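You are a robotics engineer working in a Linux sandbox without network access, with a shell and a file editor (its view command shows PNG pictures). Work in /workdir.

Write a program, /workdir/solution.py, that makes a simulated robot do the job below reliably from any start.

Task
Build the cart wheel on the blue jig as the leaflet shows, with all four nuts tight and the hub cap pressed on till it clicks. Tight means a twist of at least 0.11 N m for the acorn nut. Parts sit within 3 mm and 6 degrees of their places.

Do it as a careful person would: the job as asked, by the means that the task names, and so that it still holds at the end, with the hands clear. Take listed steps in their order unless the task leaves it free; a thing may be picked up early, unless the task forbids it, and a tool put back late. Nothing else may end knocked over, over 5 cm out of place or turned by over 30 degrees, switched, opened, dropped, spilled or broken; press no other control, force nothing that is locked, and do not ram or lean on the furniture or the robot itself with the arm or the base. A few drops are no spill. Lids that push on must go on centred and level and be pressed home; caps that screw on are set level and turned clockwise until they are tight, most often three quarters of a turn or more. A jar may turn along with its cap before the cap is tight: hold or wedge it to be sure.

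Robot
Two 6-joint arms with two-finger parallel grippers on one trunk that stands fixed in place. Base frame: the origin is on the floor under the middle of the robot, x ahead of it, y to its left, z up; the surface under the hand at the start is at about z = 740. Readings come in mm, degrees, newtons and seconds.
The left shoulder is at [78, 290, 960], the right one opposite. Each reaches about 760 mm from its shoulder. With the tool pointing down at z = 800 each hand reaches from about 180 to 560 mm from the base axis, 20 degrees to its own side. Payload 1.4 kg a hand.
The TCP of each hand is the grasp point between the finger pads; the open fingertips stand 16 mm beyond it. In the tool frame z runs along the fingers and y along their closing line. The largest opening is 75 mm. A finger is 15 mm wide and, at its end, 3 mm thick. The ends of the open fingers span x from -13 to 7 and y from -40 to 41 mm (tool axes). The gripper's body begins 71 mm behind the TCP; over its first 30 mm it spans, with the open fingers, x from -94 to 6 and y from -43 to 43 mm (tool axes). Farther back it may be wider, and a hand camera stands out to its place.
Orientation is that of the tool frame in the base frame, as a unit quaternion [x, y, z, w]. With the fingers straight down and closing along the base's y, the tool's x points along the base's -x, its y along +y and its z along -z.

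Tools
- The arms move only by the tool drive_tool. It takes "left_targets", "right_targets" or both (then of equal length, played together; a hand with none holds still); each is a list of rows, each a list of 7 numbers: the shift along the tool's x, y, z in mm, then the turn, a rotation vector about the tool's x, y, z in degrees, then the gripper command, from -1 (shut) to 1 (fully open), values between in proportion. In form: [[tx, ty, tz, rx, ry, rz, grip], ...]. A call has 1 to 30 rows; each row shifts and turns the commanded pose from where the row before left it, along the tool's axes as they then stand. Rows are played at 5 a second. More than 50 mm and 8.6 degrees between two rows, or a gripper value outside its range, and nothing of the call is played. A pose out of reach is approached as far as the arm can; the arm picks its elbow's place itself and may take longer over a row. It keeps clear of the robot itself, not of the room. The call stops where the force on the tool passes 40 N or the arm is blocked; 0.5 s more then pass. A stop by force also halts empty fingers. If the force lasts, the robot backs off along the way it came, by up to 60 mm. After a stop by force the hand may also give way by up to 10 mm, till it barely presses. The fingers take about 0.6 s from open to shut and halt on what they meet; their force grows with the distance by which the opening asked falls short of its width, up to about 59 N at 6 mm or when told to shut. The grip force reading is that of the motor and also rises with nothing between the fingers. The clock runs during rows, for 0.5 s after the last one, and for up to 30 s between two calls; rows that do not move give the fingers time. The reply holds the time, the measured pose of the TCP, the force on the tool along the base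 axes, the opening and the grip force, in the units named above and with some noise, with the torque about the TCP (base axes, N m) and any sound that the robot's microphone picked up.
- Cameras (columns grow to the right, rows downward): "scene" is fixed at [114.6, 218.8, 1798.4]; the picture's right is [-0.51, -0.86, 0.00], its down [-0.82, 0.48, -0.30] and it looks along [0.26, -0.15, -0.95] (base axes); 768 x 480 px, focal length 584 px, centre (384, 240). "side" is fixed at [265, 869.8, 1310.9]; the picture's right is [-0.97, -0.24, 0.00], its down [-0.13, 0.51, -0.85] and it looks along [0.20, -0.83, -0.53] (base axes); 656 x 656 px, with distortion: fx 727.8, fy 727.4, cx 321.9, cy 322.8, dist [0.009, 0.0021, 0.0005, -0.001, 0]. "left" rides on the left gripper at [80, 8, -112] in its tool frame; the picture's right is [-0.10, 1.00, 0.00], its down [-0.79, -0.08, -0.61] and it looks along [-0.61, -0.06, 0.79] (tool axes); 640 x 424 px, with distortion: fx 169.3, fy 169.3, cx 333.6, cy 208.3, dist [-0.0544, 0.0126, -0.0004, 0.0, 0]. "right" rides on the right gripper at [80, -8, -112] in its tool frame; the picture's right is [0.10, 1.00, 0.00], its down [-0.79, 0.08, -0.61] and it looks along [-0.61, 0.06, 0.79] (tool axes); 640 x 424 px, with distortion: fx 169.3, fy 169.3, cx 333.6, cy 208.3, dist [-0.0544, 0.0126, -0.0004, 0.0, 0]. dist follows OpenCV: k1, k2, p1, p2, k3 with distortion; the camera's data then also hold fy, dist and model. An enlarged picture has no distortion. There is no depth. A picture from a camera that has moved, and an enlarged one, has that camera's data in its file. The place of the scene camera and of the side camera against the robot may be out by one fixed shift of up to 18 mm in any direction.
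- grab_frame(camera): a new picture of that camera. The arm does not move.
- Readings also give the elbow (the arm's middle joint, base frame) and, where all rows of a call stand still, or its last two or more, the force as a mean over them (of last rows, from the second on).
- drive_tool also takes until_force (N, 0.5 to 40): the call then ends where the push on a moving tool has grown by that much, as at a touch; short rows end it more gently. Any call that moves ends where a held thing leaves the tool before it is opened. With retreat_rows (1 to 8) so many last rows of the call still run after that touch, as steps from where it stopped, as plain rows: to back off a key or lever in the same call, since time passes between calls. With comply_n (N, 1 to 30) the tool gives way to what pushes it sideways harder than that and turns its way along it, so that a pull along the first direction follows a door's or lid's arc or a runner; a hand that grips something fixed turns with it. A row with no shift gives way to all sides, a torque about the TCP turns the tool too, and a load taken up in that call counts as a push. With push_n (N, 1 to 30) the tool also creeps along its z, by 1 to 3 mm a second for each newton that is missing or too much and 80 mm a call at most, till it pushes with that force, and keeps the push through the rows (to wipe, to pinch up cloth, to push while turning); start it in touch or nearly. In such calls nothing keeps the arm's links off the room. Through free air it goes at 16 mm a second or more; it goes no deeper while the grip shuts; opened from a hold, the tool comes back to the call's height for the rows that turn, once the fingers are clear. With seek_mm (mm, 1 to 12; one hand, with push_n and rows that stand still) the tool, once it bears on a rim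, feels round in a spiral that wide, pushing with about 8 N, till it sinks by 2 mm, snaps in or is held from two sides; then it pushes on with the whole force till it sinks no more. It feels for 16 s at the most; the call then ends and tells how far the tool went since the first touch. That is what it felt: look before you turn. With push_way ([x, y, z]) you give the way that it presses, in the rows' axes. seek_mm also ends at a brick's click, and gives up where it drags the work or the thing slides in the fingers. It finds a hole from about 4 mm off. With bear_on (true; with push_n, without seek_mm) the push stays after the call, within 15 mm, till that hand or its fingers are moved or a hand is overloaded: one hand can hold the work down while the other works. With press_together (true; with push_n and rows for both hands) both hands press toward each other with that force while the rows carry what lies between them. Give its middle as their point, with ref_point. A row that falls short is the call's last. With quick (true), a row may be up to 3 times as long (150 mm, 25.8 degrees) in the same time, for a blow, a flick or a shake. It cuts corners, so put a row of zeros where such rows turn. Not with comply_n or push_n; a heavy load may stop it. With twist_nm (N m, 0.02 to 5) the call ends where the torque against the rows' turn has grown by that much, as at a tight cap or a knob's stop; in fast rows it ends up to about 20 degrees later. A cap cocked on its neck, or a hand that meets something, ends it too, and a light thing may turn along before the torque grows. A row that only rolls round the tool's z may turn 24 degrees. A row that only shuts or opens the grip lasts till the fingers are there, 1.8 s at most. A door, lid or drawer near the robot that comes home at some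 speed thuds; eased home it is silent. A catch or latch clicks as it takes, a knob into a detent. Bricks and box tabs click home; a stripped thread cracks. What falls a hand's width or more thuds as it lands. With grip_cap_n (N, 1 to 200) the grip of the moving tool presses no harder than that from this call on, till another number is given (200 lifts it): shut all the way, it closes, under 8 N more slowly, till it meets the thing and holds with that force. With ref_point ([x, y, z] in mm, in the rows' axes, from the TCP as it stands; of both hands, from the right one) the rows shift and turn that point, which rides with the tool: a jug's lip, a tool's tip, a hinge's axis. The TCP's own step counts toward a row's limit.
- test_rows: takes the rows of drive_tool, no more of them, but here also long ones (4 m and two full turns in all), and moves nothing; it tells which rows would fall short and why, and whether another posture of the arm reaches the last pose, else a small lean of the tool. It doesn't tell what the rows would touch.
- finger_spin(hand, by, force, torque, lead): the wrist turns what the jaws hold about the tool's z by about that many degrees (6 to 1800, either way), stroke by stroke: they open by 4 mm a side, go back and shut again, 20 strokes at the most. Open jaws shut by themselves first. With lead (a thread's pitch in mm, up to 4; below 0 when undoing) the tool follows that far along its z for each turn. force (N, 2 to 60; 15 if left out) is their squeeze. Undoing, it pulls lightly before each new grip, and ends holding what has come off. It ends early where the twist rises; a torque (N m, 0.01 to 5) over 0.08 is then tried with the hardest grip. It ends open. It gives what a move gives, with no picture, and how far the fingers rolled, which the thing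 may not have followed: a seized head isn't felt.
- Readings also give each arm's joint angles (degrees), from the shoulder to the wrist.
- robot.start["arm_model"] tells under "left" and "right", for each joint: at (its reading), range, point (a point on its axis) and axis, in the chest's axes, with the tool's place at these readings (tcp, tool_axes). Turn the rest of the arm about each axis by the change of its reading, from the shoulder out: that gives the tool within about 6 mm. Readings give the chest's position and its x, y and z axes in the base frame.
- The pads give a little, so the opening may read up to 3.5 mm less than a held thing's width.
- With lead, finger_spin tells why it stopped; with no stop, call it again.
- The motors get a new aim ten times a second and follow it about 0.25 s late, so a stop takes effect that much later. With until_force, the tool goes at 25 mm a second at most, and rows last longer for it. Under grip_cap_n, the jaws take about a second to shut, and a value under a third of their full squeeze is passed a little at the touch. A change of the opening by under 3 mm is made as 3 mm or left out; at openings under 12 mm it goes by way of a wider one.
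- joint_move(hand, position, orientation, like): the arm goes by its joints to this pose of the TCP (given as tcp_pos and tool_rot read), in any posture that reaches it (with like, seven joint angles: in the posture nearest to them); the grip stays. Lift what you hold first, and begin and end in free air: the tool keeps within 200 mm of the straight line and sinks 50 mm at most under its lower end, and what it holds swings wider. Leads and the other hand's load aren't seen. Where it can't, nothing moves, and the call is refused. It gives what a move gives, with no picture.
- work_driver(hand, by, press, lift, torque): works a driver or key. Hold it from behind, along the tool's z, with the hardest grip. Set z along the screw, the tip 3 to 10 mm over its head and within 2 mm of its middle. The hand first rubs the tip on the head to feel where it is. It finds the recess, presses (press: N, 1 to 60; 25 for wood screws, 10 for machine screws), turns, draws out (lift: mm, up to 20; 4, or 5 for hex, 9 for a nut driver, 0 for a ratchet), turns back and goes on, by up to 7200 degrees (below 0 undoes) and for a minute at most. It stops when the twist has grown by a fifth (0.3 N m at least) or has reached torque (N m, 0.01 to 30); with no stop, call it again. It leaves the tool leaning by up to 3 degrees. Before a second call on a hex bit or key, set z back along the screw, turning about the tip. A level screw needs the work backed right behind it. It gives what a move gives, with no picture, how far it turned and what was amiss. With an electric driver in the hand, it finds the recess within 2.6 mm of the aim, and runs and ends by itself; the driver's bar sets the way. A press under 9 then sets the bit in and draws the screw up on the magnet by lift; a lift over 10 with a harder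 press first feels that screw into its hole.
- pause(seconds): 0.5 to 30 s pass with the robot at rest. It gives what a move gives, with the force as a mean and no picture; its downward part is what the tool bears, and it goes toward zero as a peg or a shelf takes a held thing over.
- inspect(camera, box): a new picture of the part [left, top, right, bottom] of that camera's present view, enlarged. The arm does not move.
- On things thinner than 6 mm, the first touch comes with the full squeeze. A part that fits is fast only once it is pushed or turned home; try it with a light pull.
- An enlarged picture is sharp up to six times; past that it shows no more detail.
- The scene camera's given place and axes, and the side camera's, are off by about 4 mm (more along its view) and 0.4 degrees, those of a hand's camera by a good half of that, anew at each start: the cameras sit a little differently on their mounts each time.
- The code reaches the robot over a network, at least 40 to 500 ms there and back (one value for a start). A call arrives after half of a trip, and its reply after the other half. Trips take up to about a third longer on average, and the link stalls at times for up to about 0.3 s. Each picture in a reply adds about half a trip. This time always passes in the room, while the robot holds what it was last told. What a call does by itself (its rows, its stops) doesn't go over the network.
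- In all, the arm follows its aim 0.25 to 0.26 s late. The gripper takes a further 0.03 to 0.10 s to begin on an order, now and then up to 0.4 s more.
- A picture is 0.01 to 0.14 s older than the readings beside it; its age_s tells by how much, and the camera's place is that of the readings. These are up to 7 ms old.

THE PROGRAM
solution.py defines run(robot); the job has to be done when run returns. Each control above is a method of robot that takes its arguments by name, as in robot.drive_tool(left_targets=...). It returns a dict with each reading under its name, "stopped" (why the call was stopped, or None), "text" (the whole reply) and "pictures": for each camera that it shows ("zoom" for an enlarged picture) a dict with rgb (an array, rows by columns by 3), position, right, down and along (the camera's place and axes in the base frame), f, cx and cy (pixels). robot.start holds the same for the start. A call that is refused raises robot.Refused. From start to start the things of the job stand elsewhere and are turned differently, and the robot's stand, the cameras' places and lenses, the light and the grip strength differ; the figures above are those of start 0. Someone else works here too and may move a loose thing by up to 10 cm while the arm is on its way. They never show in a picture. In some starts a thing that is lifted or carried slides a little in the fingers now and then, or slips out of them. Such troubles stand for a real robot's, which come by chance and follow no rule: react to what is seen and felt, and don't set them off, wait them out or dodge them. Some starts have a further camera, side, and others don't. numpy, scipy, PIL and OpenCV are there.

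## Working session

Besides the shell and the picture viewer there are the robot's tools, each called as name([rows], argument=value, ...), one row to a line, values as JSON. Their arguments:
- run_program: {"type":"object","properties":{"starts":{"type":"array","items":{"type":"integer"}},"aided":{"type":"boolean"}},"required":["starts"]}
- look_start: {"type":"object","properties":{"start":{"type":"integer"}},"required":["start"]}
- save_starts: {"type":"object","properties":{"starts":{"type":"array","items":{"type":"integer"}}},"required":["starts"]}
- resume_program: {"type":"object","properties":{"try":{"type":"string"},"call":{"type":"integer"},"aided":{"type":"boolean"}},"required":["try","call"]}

Start 0 reads:
time: 0.0
left_tcp_pos: [298.6, 144.5, 984.3]
left_tool_rot: [0.007, 1.0, -0.008, -0.002]
left_wrist_force: [-0.3, 0.2, 0.4]
left_moment: [-0.01, -0.03, 0.0]
left_grip_width: 75.0
left_grasp_force: 0.0
left_joint angles: [28.5, 10.8, 0.0, 91.7, 77.2, 89.1, 27.6]
left_elbow: [120.8, 267.0, 1219.2]
right_tcp_pos: [278.8, -438.1, 980.7]
right_tool_rot: [0.005, 1.0, -0.004, -0.008]
right_wrist_force: [-0.1, 1.0, -0.4]
right_moment: [-0.03, -0.02, -0.01]
right_grip_width: 75.0
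right_grasp_force: 0.1
right_joint angles: [-27.4, 5.9, 0.0, 98.4, 76.2, 90.8, -26.7]
right_elbow: [101.9, -321.9, 1223.0]
chest position: [0.0, -0.0, 960.1]
chest axes: [[1.0, 0.0, 0.0], [0.0, 1.0, 0.0], [0.0, 0.0, 1.0]]
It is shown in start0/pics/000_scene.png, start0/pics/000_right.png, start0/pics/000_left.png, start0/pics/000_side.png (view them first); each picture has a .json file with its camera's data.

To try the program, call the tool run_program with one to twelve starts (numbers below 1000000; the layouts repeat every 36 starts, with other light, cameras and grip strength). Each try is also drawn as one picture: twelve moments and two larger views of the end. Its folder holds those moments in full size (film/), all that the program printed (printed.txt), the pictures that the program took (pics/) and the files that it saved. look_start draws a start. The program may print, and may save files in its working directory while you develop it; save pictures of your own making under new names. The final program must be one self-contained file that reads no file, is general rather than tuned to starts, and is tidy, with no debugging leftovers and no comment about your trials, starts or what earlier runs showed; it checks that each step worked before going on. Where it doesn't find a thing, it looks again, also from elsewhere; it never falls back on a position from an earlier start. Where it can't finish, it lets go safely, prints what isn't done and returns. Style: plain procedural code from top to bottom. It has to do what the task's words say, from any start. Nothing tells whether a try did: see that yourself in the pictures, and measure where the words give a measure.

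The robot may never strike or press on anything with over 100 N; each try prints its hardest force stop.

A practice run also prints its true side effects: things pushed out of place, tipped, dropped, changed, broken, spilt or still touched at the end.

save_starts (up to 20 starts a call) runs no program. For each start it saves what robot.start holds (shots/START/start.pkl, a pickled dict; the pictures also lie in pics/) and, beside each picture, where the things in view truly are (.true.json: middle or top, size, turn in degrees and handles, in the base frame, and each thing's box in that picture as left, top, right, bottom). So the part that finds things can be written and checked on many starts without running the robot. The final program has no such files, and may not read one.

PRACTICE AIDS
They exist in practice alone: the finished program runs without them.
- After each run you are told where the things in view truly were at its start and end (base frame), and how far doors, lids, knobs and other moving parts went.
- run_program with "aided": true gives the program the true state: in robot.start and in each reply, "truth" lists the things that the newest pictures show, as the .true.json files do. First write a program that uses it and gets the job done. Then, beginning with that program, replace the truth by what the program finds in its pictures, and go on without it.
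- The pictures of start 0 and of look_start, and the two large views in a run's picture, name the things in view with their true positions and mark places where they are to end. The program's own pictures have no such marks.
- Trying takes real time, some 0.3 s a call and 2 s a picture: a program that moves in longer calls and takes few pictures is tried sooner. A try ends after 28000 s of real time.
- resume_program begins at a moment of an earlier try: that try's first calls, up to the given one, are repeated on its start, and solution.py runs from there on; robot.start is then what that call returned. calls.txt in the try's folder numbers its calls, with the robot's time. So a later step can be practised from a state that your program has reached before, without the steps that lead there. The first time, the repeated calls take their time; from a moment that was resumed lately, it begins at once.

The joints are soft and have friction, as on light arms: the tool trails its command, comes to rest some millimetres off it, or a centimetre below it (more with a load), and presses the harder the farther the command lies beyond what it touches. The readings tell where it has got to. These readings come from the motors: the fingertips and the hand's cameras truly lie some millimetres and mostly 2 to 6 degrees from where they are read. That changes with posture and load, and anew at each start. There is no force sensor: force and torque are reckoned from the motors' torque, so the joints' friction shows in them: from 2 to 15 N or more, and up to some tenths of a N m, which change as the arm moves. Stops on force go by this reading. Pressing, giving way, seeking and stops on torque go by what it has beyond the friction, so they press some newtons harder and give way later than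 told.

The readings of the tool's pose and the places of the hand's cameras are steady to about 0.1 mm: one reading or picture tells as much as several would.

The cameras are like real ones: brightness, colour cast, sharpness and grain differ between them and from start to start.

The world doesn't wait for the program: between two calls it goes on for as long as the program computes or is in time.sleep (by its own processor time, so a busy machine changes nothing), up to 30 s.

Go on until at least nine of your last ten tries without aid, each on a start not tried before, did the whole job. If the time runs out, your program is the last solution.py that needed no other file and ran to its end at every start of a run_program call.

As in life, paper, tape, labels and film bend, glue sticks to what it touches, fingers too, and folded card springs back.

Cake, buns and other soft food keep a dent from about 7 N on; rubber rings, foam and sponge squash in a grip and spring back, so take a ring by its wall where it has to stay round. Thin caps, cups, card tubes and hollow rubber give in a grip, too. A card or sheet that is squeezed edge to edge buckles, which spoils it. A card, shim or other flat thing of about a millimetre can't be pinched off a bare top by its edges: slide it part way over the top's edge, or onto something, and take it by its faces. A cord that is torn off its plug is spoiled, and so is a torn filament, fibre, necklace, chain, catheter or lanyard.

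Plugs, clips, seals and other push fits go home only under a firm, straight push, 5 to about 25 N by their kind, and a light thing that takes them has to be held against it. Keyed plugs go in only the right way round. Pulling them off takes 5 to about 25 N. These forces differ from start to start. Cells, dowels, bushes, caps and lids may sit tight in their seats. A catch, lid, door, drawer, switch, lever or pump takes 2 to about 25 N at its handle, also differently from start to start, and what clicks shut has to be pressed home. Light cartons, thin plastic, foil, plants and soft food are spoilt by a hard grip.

```bash
cd /workdir; ls -laR . | head -50; for f in start0/pics/*.json; do echo $f; cat $f; echo; done; nproc; free -g; python3 -V; pip list 2>/dev/null
```

```text
.:
total 16
drwxr-xr-x  4 agent agent 4096 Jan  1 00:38 .
drwxr-xr-x 22 root  root  4096 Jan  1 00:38 ..
drwxr-xr-x  2 agent agent 4096 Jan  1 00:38 pics
drwxr-xr-x  3 agent agent 4096 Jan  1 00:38 start0

./pics:
total 8
drwxr-xr-x 2 agent agent 4096 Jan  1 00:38 .
drwxr-xr-x 4 agent agent 4096 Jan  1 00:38 ..

./start0:
total 12
drwxr-xr-x 3 agent agent 4096 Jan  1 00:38 .
drwxr-xr-x 4 agent agent 4096 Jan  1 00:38 ..
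drwxr-xr-x 2 agent agent 4096 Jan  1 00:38 pics

./start0/pics:
total 1692
drwxr-xr-x 2 agent agent   4096 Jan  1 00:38 .
drwxr-xr-x 3 agent agent   4096 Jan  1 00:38 ..
-rw-r--r-- 1 agent agent    273 Jan  1  1970 000_left.json
-rw-r--r-- 1 agent agent 338539 Jan  1  1970 000_left.png
-rw-r--r-- 1 agent agent    273 Jan  1  1970 000_right.json
-rw-r--r-- 1 agent agent 352377 Jan  1  1970 000_right.png
-rw-r--r-- 1 agent agent    196 Jan  1  1970 000_scene.json
-rw-r--r-- 1 agent agent 485246 Jan  1  1970 000_scene.png
-rw-r--r-- 1 agent agent    271 Jan  1  1970 000_side.json
-rw-r--r-- 1 agent agent 521387 Jan  1  1970 000_side.png
start0/pics/000_left.json
{"position": [219.4, 155.5, 1096.5], "right": [0.1125, 0.9935, -0.0173], "down": [0.7875, -0.0785, 0.6112], "along": [0.606, -0.0824, -0.7912], "f": 169.3, "cx": 333.6, "cy": 208.3, "fy": 169.3, "dist": [-0.0544, 0.0126, -0.0004, 0.0, 0], "model": "radial", "age_s": 0.028}
start0/pics/000_right.json
{"position": [201.0, -444.5, 1093.6], "right": [-0.0856, 0.9963, -0.0085], "down": [0.7965, 0.0737, 0.6001], "along": [0.5985, 0.0447, -0.7999], "f": 169.3, "cx": 333.6, "cy": 208.3, "fy": 169.3, "dist": [-0.0544, 0.0126, -0.0004, 0.0, 0], "model": "radial", "age_s": 0.03}
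start0/pics/000_scene.json
{"position": [114.6, 218.8, 1798.4], "right": [-0.5062, -0.8624, 0.0], "down": [-0.822, 0.4825, -0.3025], "along": [0.2609, -0.1531, -0.9531], "f": 584.3, "cx": 384.0, "cy": 240.0, "age_s": 0.019}
start0/pics/000_side.json
{"position": [265.0, 869.8, 1310.9], "right": [-0.971, -0.239, 0.0], "down": [-0.1258, 0.5111, -0.8503], "along": [0.2032, -0.8256, -0.5264], "f": 727.8, "cx": 321.9, "cy": 322.8, "fy": 727.4, "dist": [0.009, 0.0021, 0.0005, -0.001, 0], "model": "radial", "age_s": 0.035}
2
               total        used        free      shared  buff/cache   available
Mem:               3           0           3           0           0           3
Swap:              0           0           0
Python 3.13.15
```

View /workdir/start0/pics/000_scene.png

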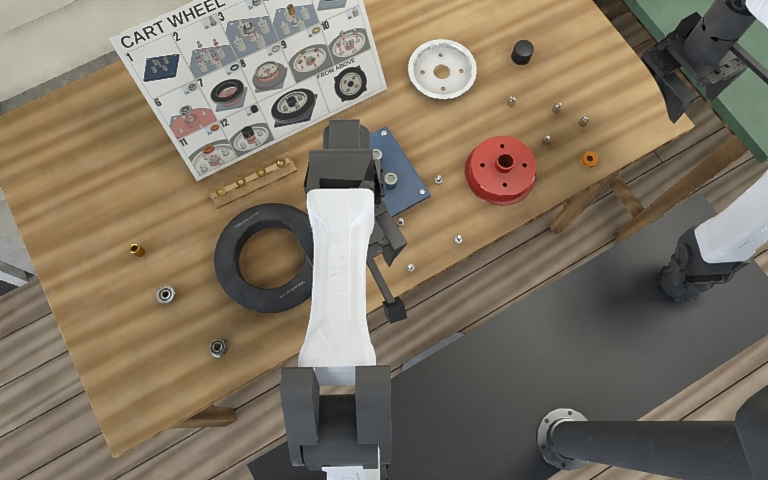

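View /workdir/start0/pics/000_side.png

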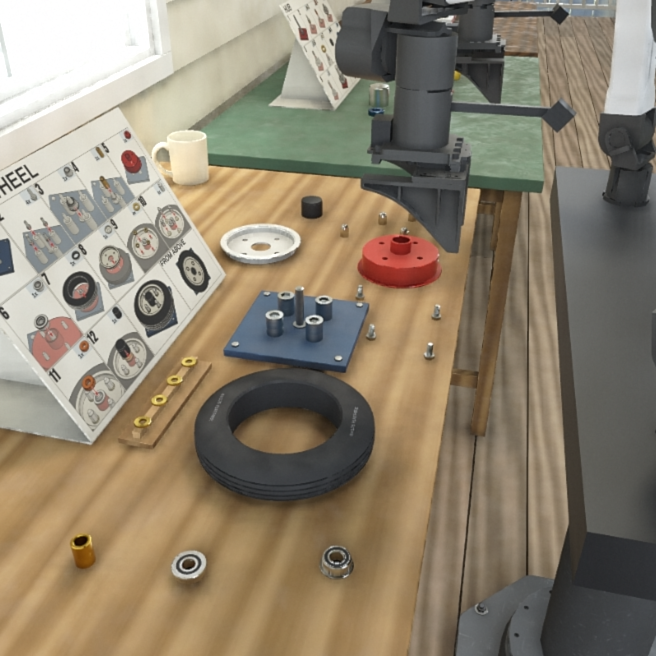

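View /workdir/start0/pics/000_left.png

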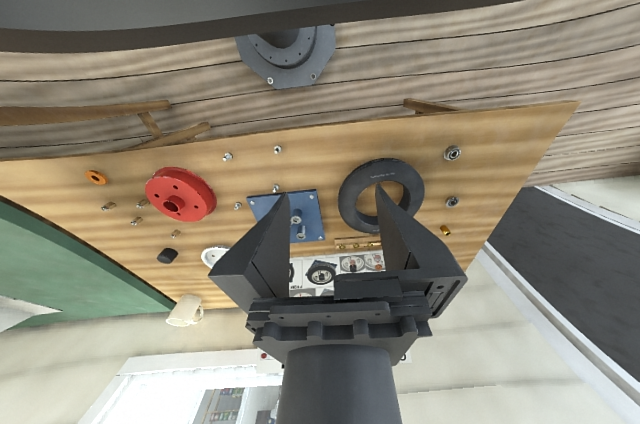

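View /workdir/start0/pics/000_right.png

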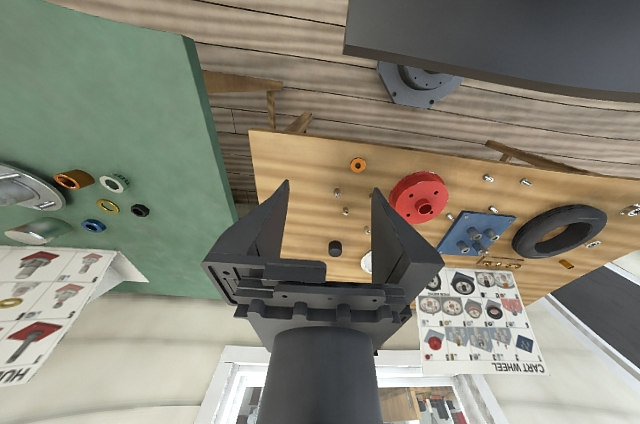

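look_start(start=0)

```text
time: 0.0
left_tcp_pos: [298.6, 144.5, 984.3]
left_tool_rot: [0.007, 1.0, -0.008, -0.002]
left_wrist_force: [-0.3, 0.2, 0.4]
left_moment: [-0.01, -0.03, 0.0]
left_grip_width: 75.0
left_grasp_force: 0.0
left_joint angles: [28.5, 10.8, 0.0, 91.7, 77.2, 89.1, 27.6]
left_elbow: [120.8, 267.0, 1219.2]
right_tcp_pos: [278.8, -438.1, 980.7]
right_tool_rot: [0.005, 1.0, -0.004, -0.008]
right_wrist_force: [-0.1, 1.0, -0.4]
right_moment: [-0.03, -0.02, -0.01]
right_grip_width: 75.0
right_grasp_force: 0.1
right_joint angles: [-27.4, 5.9, 0.0, 98.4, 76.2, 90.8, -26.7]
right_elbow: [101.9, -321.9, 1223.0]
chest position: [0.0, -0.0, 960.1]
chest axes: [[1.0, 0.0, 0.0], [0.0, 1.0, 0.0], [0.0, 0.0, 1.0]]
pictures: runs/001_start0/pics/000_scene.png, runs/001_start0/pics/000_right.png, runs/001_start0/pics/000_left.png, runs/001_start0/pics/000_side.png
```

save_starts(starts=[0,1,2,3,4,5,6,7,8,9,10,11,12,13,14,15,16,17,18,19])

```text
shots/0: start.pkl, 
shots/1: start.pkl, pics/000_scene.true.json, pics/000_right.true.json, pics/000_left.true.json, pics/000_side.true.json
shots/2: start.pkl, 
shots/3: start.pkl, pics/000_scene.true.json, pics/000_right.true.json, pics/000_left.true.json, pics/000_side.true.json
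shots/4: start.pkl, pics/000_scene.true.json, pics/000_right.true.json, pics/000_left.true.json, pics/000_side.true.json
shots/5: start.pkl, pics/000_scene.true.json, pics/000_right.true.json, pics/000_left.true.json, pics/000_side.true.json
shots/6: start.pkl, pics/000_scene.true.json, pics/000_right.true.json, pics/000_left.true.json, pics/000_side.true.json
shots/7: start.pkl, pics/000_scene.true.json, pics/000_right.true.json, pics/000_left.true.json, pics/000_side.true.json
shots/8: start.pkl, 
shots/9: start.pkl, pics/000_scene.true.json, pics/000_right.true.json, pics/000_left.true.json, pics/000_side.true.json
shots/10: start.pkl, pics/000_scene.true.json, pics/000_right.true.json, pics/000_left.true.json, pics/000_side.true.json
shots/11: start.pkl, pics/000_scene.true.json, pics/000_right.true.json, pics/000_left.true.json, pics/000_side.true.json
shots/12: start.pkl, pics/000_scene.true.json, pics/000_right.true.json, pics/000_left.true.json, pics/000_side.true.json
shots/13: start.pkl, pics/000_scene.true.json, pics/000_right.true.json, pics/000_left.true.json, pics/000_side.true.json
shots/14: start.pkl, 
shots/15: start.pkl, pics/000_scene.true.json, pics/000_right.true.json, pics/000_left.true.json, pics/000_side.true.json
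shots/16: start.pkl, pics/000_scene.true.json, pics/000_right.true.json, pics/000_left.true.json, pics/000_side.true.json
shots/17: start.pkl, pics/000_scene.true.json, pics/000_right.true.json, pics/000_left.true.json, pics/000_side.true.json
shots/18: start.pkl, pics/000_scene.true.json, pics/000_right.true.json, pics/000_left.true.json, pics/000_side.true.json
shots/19: start.pkl, 
```

```bash
cd /workdir; ls shots/0 shots/0/pics shots/1/pics runs/001_start0 runs/001_start0/pics; cat shots/1/pics/000_scene.true.json; python3 -c "
import pickle
d=pickle.load(open('shots/1/start.pkl','rb'))
for k,v in d.items():
    if k!='pictures': print(k, repr(v))
for k,v in d['pictures'].items(): print(k,{a:(b if a!='rgb' else b.shape) for a,b in v.items()})
"; python3 -c "import numpy,scipy,cv2,PIL;print(numpy.__version__,scipy.__version__,cv2.__version__,PIL.__version__)"
```

```text
runs/001_start0:
pics

runs/001_start0/pics:
000_left.json
000_left.png
000_right.json
000_right.png
000_scene.json
000_scene.png
000_side.json
000_side.png

shots/0:
pics
start.pkl

shots/0/pics:
000_left.json
000_left.png
000_right.json
000_right.png
000_scene.json
000_scene.png
000_side.json
000_side.png

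shots/1/pics:
000_left.json
000_left.png
000_left.true.json
000_right.json
000_right.png
000_right.true.json
000_scene.json
000_scene.png
000_scene.true.json
000_side.json
000_side.png
000_side.true.json
{"time_s": 0.0, "things": [{"name": "red rim half", "centre": [421.0, -203.0, 766.0], "size": [140.0, 140.0, 53.0], "yaw": -92.0, "tilt": 0, "foot_top_z": [740.0, 793.0], "box": [338, 290, 428, 368]}, {"name": "white rim half", "centre": [633.0, -236.0, 748.0], "size": [140.0, 140.0, 16.0], "yaw": -94.0, "tilt": 0, "foot_top_z": [740.0, 755.0], "box": [470, 278, 559, 342]}, {"name": "ribbed cart tire", "centre": [442.0, 274.0, 761.0], "size": [206.0, 206.0, 42.0], "yaw": -95.0, "tilt": 0, "foot_top_z": [740.0, 782.0], "box": [271, 145, 365, 203]}, {"name": "flanged bearing", "centre": [349.0, 461.0, 746.0], "size": [33.0, 33.0, 12.0], "yaw": -104.0, "tilt": 0, "foot_top_z": [740.0, 752.0], "box": [256, 143, 268, 153]}, {"name": "flanged bearing", "centre": [537.0, 448.0, 746.0], "size": [33.0, 33.0, 12.0], "yaw": -11.0, "tilt": 180, "foot_top_z": [740.0, 752.0], "box": [332, 133, 345, 143]}, {"name": "brass spacer", "centre": [615.0, 463.0, 754.0], "size": [19.0, 19.0, 29.0], "yaw": -91.0, "tilt": 0, "foot_top_z": [740.0, 769.0], "box": [363, 121, 371, 134]}, {"name": "orange dust seal", "centre": [404.0, -345.0, 744.0], "size": [32.0, 32.0, 8.0], "yaw": -88.0, "tilt": 0, "foot_top_z": [740.0, 748.0], "box": [394, 395, 418, 418]}, {"name": "rim bolt", "centre": [397.0, 26.0, 751.0], "size": [13.0, 15.0, 22.0], "yaw": -107.0, "tilt": 0, "foot_top_z": [740.0, 762.0], "box": [325, 240, 333, 252]}, {"name": "yellow zinc washer", "centre": [624.0, 265.0, 758.0], "size": [19.0, 19.0, 3.0], "yaw": -83.0, "tilt": 0, "foot_top_z": [757.0, 760.0], "box": [393, 159, 402, 164]}, {"name":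 "rim bolt", "centre": [351.0, 27.0, 751.0], "size": [13.0, 15.0, 22.0], "yaw": -72.0, "tilt": 0, "foot_top_z": [740.0, 762.0], "box": [301, 245, 308, 257]}, {"name": "yellow zinc washer", "centre": [628.0, 223.0, 758.0], "size": [19.0, 19.0, 3.0], "yaw": -83.0, "tilt": 0, "foot_top_z": [757.0, 760.0], "box": [402, 167, 410, 173]}, {"name": "rim bolt", "centre": [381.0, 97.0, 751.0], "size": [13.0, 15.0, 22.0], "yaw": -79.0, "tilt": 0, "foot_top_z": [740.0, 762.0], "box": [308, 221, 315, 233]}, {"name": "yellow zinc washer", "centre": [633.0, 181.0, 758.0], "size": [19.0, 19.0, 3.0], "yaw": -83.0, "tilt": 0, "foot_top_z": [757.0, 760.0], "box": [411, 176, 420, 181]}, {"name": "rim bolt", "centre": [486.0, -96.0, 751.0], "size": [13.0, 15.0, 22.0], "yaw": -93.0, "tilt": 0, "foot_top_z": [740.0, 762.0], "box": [393, 269, 401, 283]}, {"name": "yellow zinc washer", "centre": [638.0, 140.0, 758.0], "size": [19.0, 19.0, 3.0], "yaw": -83.0, "tilt": 0, "foot_top_z": [757.0, 760.0], "box": [420, 185, 430, 191]}, {"name": "acorn nut", "centre": [457.0, -306.0, 751.0], "size": [14.0, 16.0, 23.0], "yaw": -21.0, "tilt": 0, "foot_top_z": [740.0, 763.0], "box": [426, 363, 436, 380]}]}stopped None
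text 'time: 0.0\nleft_tcp_pos: [244.3, 476.4, 1029.5]\nleft_tool_rot: [-0.006, 1.0, 0.009, -0.001]\nleft_wrist_force: [-0.4, 0.0, 0.9]\nleft_moment: [-0.02, 0.02, -0.02]\nleft_grip_width: 75.0\nleft_grasp_force: 0.0\nleft_joint angles: [-37.3, 4.1, 0.0, 89.1, 86.3, 90.8, -36.6]\nleft_elbow: [90.9, 323.2, 1223.1]\nright_tcp_pos: [312.3, -112.8, 984.5]\nright_tool_rot: [-0.006, 1.0, 0.004, -0.004]\nright_wrist_force: [-0.3, 0.7, 0.8]\nright_moment: [0.0, 0.04, 0.02]\nright_grip_width: 75.0\nright_grasp_force: 0.0\nright_joint angles: [32.0, 17.4, 0.0, 83.5, 79.1, 89.4, 31.4]\nright_elbow: [143.9, -247.0, 1211.9]\nchest position: [0.0, 0.0, 960.1]\nchest axes: [[1.0, 0.0, 0.0], [0.0, 1.0, 0.0], [0.0, 0.0, 1.0]]'
time 0.0
left_tcp_pos [244.3, 476.4, 1029.5]
left_tool_rot [-0.006, 1.0, 0.009, -0.001]
left_wrist_force [-0.4, 0.0, 0.9]
left_moment [-0.02, 0.02, -0.02]
left_grip_width 75.0
left_grasp_force 0.0
left_joint angles [-37.3, 4.1, 0.0, 89.1, 86.3, 90.8, -36.6]
left_elbow [90.9, 323.2, 1223.1]
right_tcp_pos [312.3, -112.8, 984.5]
right_tool_rot [-0.006, 1.0, 0.004, -0.004]
right_wrist_force [-0.3, 0.7, 0.8]
right_moment [0.0, 0.04, 0.02]
right_grip_width 75.0
right_grasp_force 0.0
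right_joint angles [32.0, 17.4, 0.0, 83.5, 79.1, 89.4, 31.4]
right_elbow [143.9, -247.0, 1211.9]
chest position [0.0, 0.0, 960.1]
chest axes [[1.0, 0.0, 0.0], [0.0, 1.0, 0.0], [0.0, 0.0, 1.0]]
arm_model {'left': {'at': [-37.29, 4.06, 0.0, 89.08, 86.33, 90.84, -36.59], 'range': [[-148.0, 173.0], [-88.0, 118.0], [0.0, 0.0], [2.0, 175.0], [-88.0, 88.0], [2.0, 178.0], [-118.0, 118.0]], 'point': [[60.0, 300.0, -40.9], [75.9, 312.1, 0.0], [75.9, 312.1, 0.0], [90.8, 323.4, 263.3], [288.0, 473.6, 309.8], [320.0, 498.0, 236.2], [288.5, 474.7, 200.5]], 'axis': [[0.0, 0.0, -1.0], [-0.6059, 0.7956, 0.0], [0.0, 0.0, 0.0], [-0.6059, 0.7956, 0.0], [-0.6059, 0.7956, 0.0], [0.7955, 0.6058, 0.0094], [0.0015, -0.0174, 0.9998]], 'slides': [False, False, False, False, False, False, False], 'tcp': [244.3, 476.4, 69.6], 'tool_axes': [[-0.9999, -0.0124, 0.0012], [-0.0123, 0.9998, 0.0174], [-0.0015, 0.0174, -0.9998]]}, 'right': {'at': [32.04, 17.41, 0.0, 83.52, 79.13, 89.37, 31.38], 'range': [[-148.0, 173.0], [-88.0, 118.0], [0.0, 0.0], [2.0, 175.0], [-88.0, 88.0], [2.0, 178.0], [-118.0, 118.0]], 'point': [[60.0, -300.0, -40.9], [76.9, -289.4, 0.0], [76.9, -289.4, 0.0], [143.9, -247.5, 251.9], [357.4, -113.8, 264.4], [390.9, -92.9, 190.4], [357.2, -113.6, 155.1]], 'axis': [[0.0, 0.0, 1.0], [-0.5305, 0.8477, 0.0], [0.0, 0.0, 0.0], [-0.5305, 0.8477, 0.0], [-0.5305, 0.8477, 0.0], [-0.8477, -0.5305, 0.0009], [-0.0066, 0.0089, -0.9999]], 'slides': [False, False, False, False, False, False, False], 'tcp': [312.3, -112.9, 24.4], 'tool_axes': [[-0.9999, -0.0116, 0.0065], [-0.0115, 0.9999, 0.009], [-0.0066, 0.0089, -0.9999]]}}
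scene {'position': array([ 216.2, -766.8, 1394.9]), 'right': array([ 0.9427, -0.3336,  0.    ]), 'down': array([-0.2022, -0.5714, -0.7954]), 'along': array([ 0.2653,  0.7498, -0.6061]), 'f': 549.6, 'cx': 384.0, 'cy': 240.0, 'age_s': 0.096, 'rgb': (480, 768, 3)}
right {'position': array([ 233.1, -123. , 1096.6]), 'right': array([-0.1098,  0.9939,  0.0091]), 'down': array([0.7891, 0.0816, 0.6087]), 'along': array([ 0.6043,  0.074 , -0.7933]), 'f': 169.3, 'cx': 333.6, 'cy': 208.3, 'fy': 169.3, 'dist': array([-0.0544,  0.0126, -0.0004,  0.    ,  0.    ]), 'model': 'radial', 'age_s': 0.046, 'rgb': (424, 640, 3)}
left {'position': array([ 165.3,  481.6, 1141.5]), 'right': array([0.0844, 0.9963, 0.0169]), 'down': array([ 0.788 , -0.0771,  0.6109]), 'along': array([ 0.6099, -0.0383, -0.7916]), 'f': 169.3, 'cx': 333.6, 'cy': 208.3, 'fy': 169.3, 'dist': array([-0.0544,  0.0126, -0.0004,  0.    ,  0.    ]), 'model': 'radial', 'age_s': 0.032, 'rgb': (424, 640, 3)}
side {'position': array([  439.3, -1263.6,  1123.5]), 'right': array([ 0.9999, -0.0118,  0.    ]), 'down': array([-0.0024, -0.2074, -0.9782]), 'along': array([ 0.0115,  0.9782, -0.2074]), 'f': 885.3, 'cx': 321.9, 'cy': 322.8, 'fy': 884.8, 'dist': array([ 0.009 ,  0.0021,  0.0005, -0.001 ,  0.    ]), 'model': 'radial', 'age_s': 0.041, 'rgb': (656, 656, 3)}
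2.3.5 1.16.1 4.12.0 12.3.0
```

View /workdir/runs/001_start0/pics/000_scene.png

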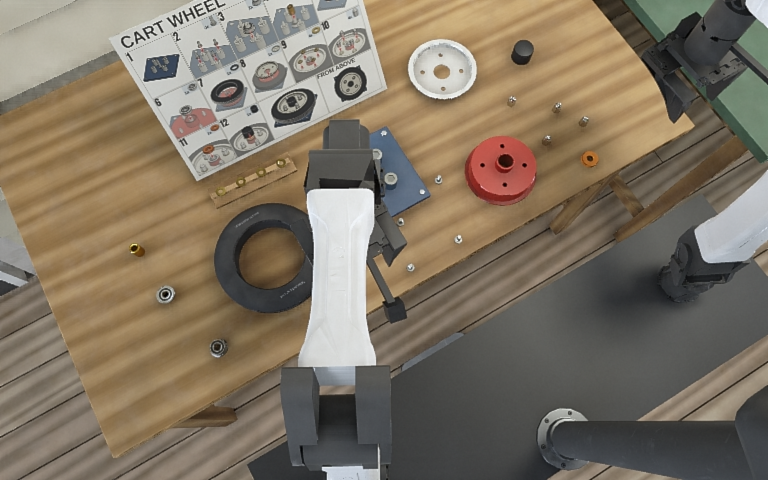

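```bash
cd /workdir; mkdir -p v; cat > sheet.py <<'E'
import sys,cv2,numpy as np
def sheet(files,out,cols=3,w=640):
    ims=[]
    for f in files:
        im=cv2.imread(f) if isinstance(f,str) else f
        if im is None: im=np.zeros((400,640,3),np.uint8)
        im=cv2.resize(im,(w,int(im.shape[0]*w/im.shape[1])),interpolation=cv2.INTER_AREA if im.shape[1]>w else cv2.INTER_CUBIC)
        if isinstance(f,str): cv2.putText(im,f[-36:],(3,14),0,0.45,(0,255,255),1)
        ims.append(im)
    h=max(i.shape[0] for i in ims)
    ims=[np.pad(i,((0,h-i.shape[0]),(0,0),(0,0))) for i in ims]
    while len(ims)%cols: ims.append(np.zeros_like(ims[0]))
    cv2.imwrite(out,np.vstack([np.hstack(ims[i:i+cols]) for i in range(0,len(ims),cols)]))
if __name__=='__main__':
    sheet(sys.argv[4:],sys.argv[1],int(sys.argv[2]),int(sys.argv[3]))
E
python3 sheet.py v/a.png 3 640 $(for i in 1 2 3 4 5 6 7 8 9; do echo shots/$i/pics/000_scene.png; done)
python3 sheet.py v/b.png 3 640 $(for i in 10 11 12 13 14 15 16 17 18; do echo shots/$i/pics/000_scene.png; done)
python3 - <<'E'
import json,glob
for s in [1,3,4,5]:
    al={}
    for f in glob.glob(f'shots/{s}/pics/*.true.json'):
        for t in json.load(open(f))['things']:
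            t.pop('box',None)
            al[(t['name'],tuple(t.get('centre',[])))]=t
    print(s)
    for k in sorted(al): print('  ',al[k])
E
```

```text
1
   {'name': 'acorn nut', 'centre': [457.0, -306.0, 751.0], 'size': [14.0, 16.0, 23.0], 'yaw': -21.0, 'tilt': 0, 'foot_top_z': [740.0, 763.0]}
   {'name': 'brass spacer', 'centre': [615.0, 463.0, 754.0], 'size': [19.0, 19.0, 29.0], 'yaw': -91.0, 'tilt': 0, 'foot_top_z': [740.0, 769.0]}
   {'name': 'flanged bearing', 'centre': [349.0, 461.0, 746.0], 'size': [33.0, 33.0, 12.0], 'yaw': -104.0, 'tilt': 0, 'foot_top_z': [740.0, 752.0]}
   {'name': 'flanged bearing', 'centre': [537.0, 448.0, 746.0], 'size': [33.0, 33.0, 12.0], 'yaw': -11.0, 'tilt': 180, 'foot_top_z': [740.0, 752.0]}
   {'name': 'orange dust seal', 'centre': [404.0, -345.0, 744.0], 'size': [32.0, 32.0, 8.0], 'yaw': -88.0, 'tilt': 0, 'foot_top_z': [740.0, 748.0]}
   {'name': 'red rim half', 'centre': [421.0, -203.0, 766.0], 'size': [140.0, 140.0, 53.0], 'yaw': -92.0, 'tilt': 0, 'foot_top_z': [740.0, 793.0]}
   {'name': 'ribbed cart tire', 'centre': [442.0, 274.0, 761.0], 'size': [206.0, 206.0, 42.0], 'yaw': -95.0, 'tilt': 0, 'foot_top_z': [740.0, 782.0]}
   {'name': 'rim bolt', 'centre': [351.0, 27.0, 751.0], 'size': [13.0, 15.0, 22.0], 'yaw': -72.0, 'tilt': 0, 'foot_top_z': [740.0, 762.0]}
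   {'name': 'rim bolt', 'centre': [381.0, 97.0, 751.0], 'size': [13.0, 15.0, 22.0], 'yaw': -79.0, 'tilt': 0, 'foot_top_z': [740.0, 762.0]}
   {'name': 'rim bolt', 'centre': [397.0, 26.0, 751.0], 'size': [13.0, 15.0, 22.0], 'yaw': -107.0, 'tilt': 0, 'foot_top_z': [740.0, 762.0]}
   {'name': 'rim bolt', 'centre': [486.0, -96.0, 751.0], 'size': [13.0, 15.0, 22.0], 'yaw': -93.0, 'tilt': 0, 'foot_top_z': [740.0, 762.0]}
   {'name': 'white rim half', 'centre': [633.0, -236.0, 748.0], 'size': [140.0, 140.0, 16.0], 'yaw': -94.0, 'tilt': 0, 'foot_top_z': [740.0, 755.0]}
   {'name': 'yellow zinc washer', 'centre': [624.0, 265.0, 758.0], 'size': [19.0, 19.0, 3.0], 'yaw': -83.0, 'tilt': 0, 'foot_top_z': [757.0, 760.0]}
   {'name': 'yellow zinc washer', 'centre': [628.0, 223.0, 758.0], 'size': [19.0, 19.0, 3.0], 'yaw': -83.0, 'tilt': 0, 'foot_top_z': [757.0, 760.0]}
   {'name': 'yellow zinc washer', 'centre': [633.0, 181.0, 758.0], 'size': [19.0, 19.0, 3.0], 'yaw': -83.0, 'tilt': 0, 'foot_top_z': [757.0, 760.0]}
   {'name': 'yellow zinc washer', 'centre': [638.0, 140.0, 758.0], 'size': [19.0, 19.0, 3.0], 'yaw': -83.0, 'tilt': 0, 'foot_top_z': [757.0, 760.0]}
3
   {'name': 'acorn nut', 'centre': [530.0, -269.0, 751.0], 'size': [14.0, 16.0, 23.0], 'yaw': 32.0, 'tilt': 0, 'foot_top_z': [740.0, 763.0]}
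   {'name': 'brass spacer', 'centre': [591.0, 460.0, 754.0], 'size': [19.0, 19.0, 29.0], 'yaw': -108.0, 'tilt': 0, 'foot_top_z': [740.0, 769.0]}
   {'name': 'flanged bearing', 'centre': [337.0, 469.0, 746.0], 'size': [33.0, 33.0, 12.0], 'yaw': -110.0, 'tilt': 0, 'foot_top_z': [740.0, 752.0]}
   {'name': 'flanged bearing', 'centre': [482.0, 442.0, 746.0], 'size': [33.0, 33.0, 12.0], 'yaw': 9.0, 'tilt': 180, 'foot_top_z': [740.0, 752.0]}
   {'name': 'orange dust seal', 'centre': [371.0, -324.0, 744.0], 'size': [32.0, 32.0, 8.0], 'yaw': -114.0, 'tilt': 0, 'foot_top_z': [740.0, 748.0]}
   {'name': 'red rim half', 'centre': [383.0, -173.0, 766.0], 'size': [140.0, 140.0, 53.0], 'yaw': -85.0, 'tilt': 0, 'foot_top_z': [740.0, 793.0]}
   {'name': 'ribbed cart tire', 'centre': [417.0, 300.0, 761.0], 'size': [206.0, 206.0, 42.0], 'yaw': -87.0, 'tilt': 0, 'foot_top_z': [740.0, 782.0]}
   {'name': 'rim bolt', 'centre': [322.0, 89.0, 751.0], 'size': [13.0, 15.0, 22.0], 'yaw': -116.0, 'tilt': 0, 'foot_top_z': [740.0, 762.0]}
   {'name': 'rim bolt', 'centre': [350.0, -7.0, 751.0], 'size': [13.0, 15.0, 22.0], 'yaw': -71.0, 'tilt': 0, 'foot_top_z': [740.0, 762.0]}
   {'name': 'rim bolt', 'centre': [401.0, 33.0, 751.0], 'size': [13.0, 15.0, 22.0], 'yaw': -60.0, 'tilt': 0, 'foot_top_z': [740.0, 762.0]}
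   {'name': 'rim bolt', 'centre': [417.0, 106.0, 751.0], 'size': [13.0, 15.0, 22.0], 'yaw': -110.0, 'tilt': 0, 'foot_top_z': [740.0, 762.0]}
   {'name': 'white rim half', 'centre': [598.0, -157.0, 748.0], 'size': [140.0, 140.0, 16.0], 'yaw': -76.0, 'tilt': 0, 'foot_top_z': [740.0, 755.0]}
   {'name': 'yellow zinc washer', 'centre': [654.0, 133.0, 758.0], 'size': [19.0, 19.0, 3.0], 'yaw': -96.0, 'tilt': 0, 'foot_top_z': [757.0, 760.0]}
   {'name': 'yellow zinc washer', 'centre': [658.0, 174.0, 758.0], 'size': [19.0, 19.0, 3.0], 'yaw': -96.0, 'tilt': 0, 'foot_top_z': [757.0, 760.0]}
   {'name': 'yellow zinc washer', 'centre': [663.0, 216.0, 758.0], 'size': [19.0, 19.0, 3.0], 'yaw': -96.0, 'tilt': 0, 'foot_top_z': [757.0, 760.0]}
   {'name': 'yellow zinc washer', 'centre': [668.0, 258.0, 758.0], 'size': [19.0, 19.0, 3.0], 'yaw': -96.0, 'tilt': 0, 'foot_top_z': [757.0, 760.0]}
4
   {'name': 'acorn nut', 'centre': [446.0, -344.0, 751.0], 'size': [14.0, 16.0, 23.0], 'yaw': -15.0, 'tilt': 0, 'foot_top_z': [740.0, 763.0]}
   {'name': 'brass spacer', 'centre': [489.0, 406.0, 754.0], 'size': [19.0, 19.0, 29.0], 'yaw': -116.0, 'tilt': 0, 'foot_top_z': [740.0, 769.0]}
   {'name': 'flanged bearing', 'centre': [351.0, 417.0, 746.0], 'size': [33.0, 33.0, 12.0], 'yaw': -76.0, 'tilt': 0, 'foot_top_z': [740.0, 752.0]}
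   {'name': 'flanged bearing', 'centre': [567.0, 429.0, 746.0], 'size': [33.0, 33.0, 12.0], 'yaw': -24.0, 'tilt': 180, 'foot_top_z': [740.0, 752.0]}
   {'name': 'orange dust seal', 'centre': [414.0, -413.0, 744.0], 'size': [32.0, 32.0, 8.0], 'yaw': -79.0, 'tilt': 0, 'foot_top_z': [740.0, 748.0]}
   {'name': 'red rim half', 'centre': [383.0, -230.0, 766.0], 'size': [140.0, 140.0, 53.0], 'yaw': -94.0, 'tilt': 0, 'foot_top_z': [740.0, 793.0]}
   {'name': 'ribbed cart tire', 'centre': [418.0, 259.0, 761.0], 'size': [206.0, 206.0, 42.0], 'yaw': -92.0, 'tilt': 0, 'foot_top_z': [740.0, 782.0]}
   {'name': 'rim bolt', 'centre': [317.0, 71.0, 751.0], 'size': [13.0, 15.0, 22.0], 'yaw': -93.0, 'tilt': 0, 'foot_top_z': [740.0, 762.0]}
   {'name': 'rim bolt', 'centre': [384.0, -127.0, 751.0], 'size': [13.0, 15.0, 22.0], 'yaw': -63.0, 'tilt': 0, 'foot_top_z': [740.0, 762.0]}
   {'name': 'rim bolt', 'centre': [395.0, -74.0, 751.0], 'size': [13.0, 15.0, 22.0], 'yaw': -93.0, 'tilt': 0, 'foot_top_z': [740.0, 762.0]}
   {'name': 'rim bolt', 'centre': [461.0, 122.0, 751.0], 'size': [13.0, 15.0, 22.0], 'yaw': -112.0, 'tilt': 0, 'foot_top_z': [740.0, 762.0]}
   {'name': 'white rim half', 'centre': [573.0, -222.0, 748.0], 'size': [140.0, 140.0, 16.0], 'yaw': -99.0, 'tilt': 0, 'foot_top_z': [740.0, 755.0]}
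   {'name': 'yellow zinc washer', 'centre': [592.0, 236.0, 758.0], 'size': [19.0, 19.0, 3.0], 'yaw': -73.0, 'tilt': 0, 'foot_top_z': [757.0, 760.0]}
   {'name': 'yellow zinc washer', 'centre': [605.0, 195.0, 758.0], 'size': [19.0, 19.0, 3.0], 'yaw': -73.0, 'tilt': 0, 'foot_top_z': [757.0, 760.0]}
   {'name': 'yellow zinc washer', 'centre': [617.0, 155.0, 758.0], 'size': [19.0, 19.0, 3.0], 'yaw': -73.0, 'tilt': 0, 'foot_top_z': [757.0, 760.0]}
   {'name': 'yellow zinc washer', 'centre': [630.0, 115.0, 758.0], 'size': [19.0, 19.0, 3.0], 'yaw': -73.0, 'tilt': 0, 'foot_top_z': [757.0, 760.0]}
5
   {'name': 'acorn nut', 'centre': [477.0, -297.0, 751.0], 'size': [14.0, 16.0, 23.0], 'yaw': -4.0, 'tilt': 0, 'foot_top_z': [740.0, 763.0]}
   {'name': 'brass spacer', 'centre': [629.0, 364.0, 754.0], 'size': [19.0, 19.0, 29.0], 'yaw': -100.0, 'tilt': 0, 'foot_top_z': [740.0, 769.0]}
   {'name': 'flanged bearing', 'centre': [392.0, 484.0, 746.0], 'size': [33.0, 33.0, 12.0], 'yaw': -81.0, 'tilt': 0, 'foot_top_z': [740.0, 752.0]}
   {'name': 'flanged bearing', 'centre': [513.0, 457.0, 746.0], 'size': [33.0, 33.0, 12.0], 'yaw': -36.0, 'tilt': 180, 'foot_top_z': [740.0, 752.0]}
   {'name': 'orange dust seal', 'centre': [342.0, -356.0, 744.0], 'size': [32.0, 32.0, 8.0], 'yaw': -112.0, 'tilt': 0, 'foot_top_z': [740.0, 748.0]}
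   {'name': 'red rim half', 'centre': [414.0, -186.0, 766.0], 'size': [140.0, 140.0, 53.0], 'yaw': -81.0, 'tilt': 0, 'foot_top_z': [740.0, 793.0]}
   {'name': 'ribbed cart tire', 'centre': [434.0, 271.0, 761.0], 'size': [206.0, 206.0, 42.0], 'yaw': -82.0, 'tilt': 0, 'foot_top_z': [740.0, 782.0]}
   {'name': 'rim bolt', 'centre': [343.0, -22.0, 751.0], 'size': [13.0, 15.0, 22.0], 'yaw': -117.0, 'tilt': 0, 'foot_top_z': [740.0, 762.0]}
   {'name': 'rim bolt', 'centre': [344.0, 42.0, 751.0], 'size': [13.0, 15.0, 22.0], 'yaw': -65.0, 'tilt': 0, 'foot_top_z': [740.0, 762.0]}
   {'name': 'rim bolt', 'centre': [387.0, -24.0, 751.0], 'size': [13.0, 15.0, 22.0], 'yaw': -96.0, 'tilt': 0, 'foot_top_z': [740.0, 762.0]}
   {'name': 'rim bolt', 'centre': [404.0, 11.0, 751.0], 'size': [13.0, 15.0, 22.0], 'yaw': -96.0, 'tilt': 0, 'foot_top_z': [740.0, 762.0]}
   {'name': 'white rim half', 'centre': [599.0, -214.0, 748.0], 'size': [140.0, 140.0, 16.0], 'yaw': -105.0, 'tilt': 0, 'foot_top_z': [740.0, 755.0]}
   {'name': 'yellow zinc washer', 'centre': [639.0, 239.0, 758.0], 'size': [19.0, 19.0, 3.0], 'yaw': -85.0, 'tilt': 0, 'foot_top_z': [757.0, 760.0]}
   {'name': 'yellow zinc washer', 'centre': [643.0, 197.0, 758.0], 'size': [19.0, 19.0, 3.0], 'yaw': -85.0, 'tilt': 0, 'foot_top_z': [757.0, 760.0]}
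   {'name': 'yellow zinc washer', 'centre': [646.0, 155.0, 758.0], 'size': [19.0, 19.0, 3.0], 'yaw': -85.0, 'tilt': 0, 'foot_top_z': [757.0, 760.0]}
   {'name': 'yellow zinc washer', 'centre': [649.0, 113.0, 758.0], 'size': [19.0, 19.0, 3.0], 'yaw': -85.0, 'tilt': 0, 'foot_top_z': [757.0, 760.0]}
```

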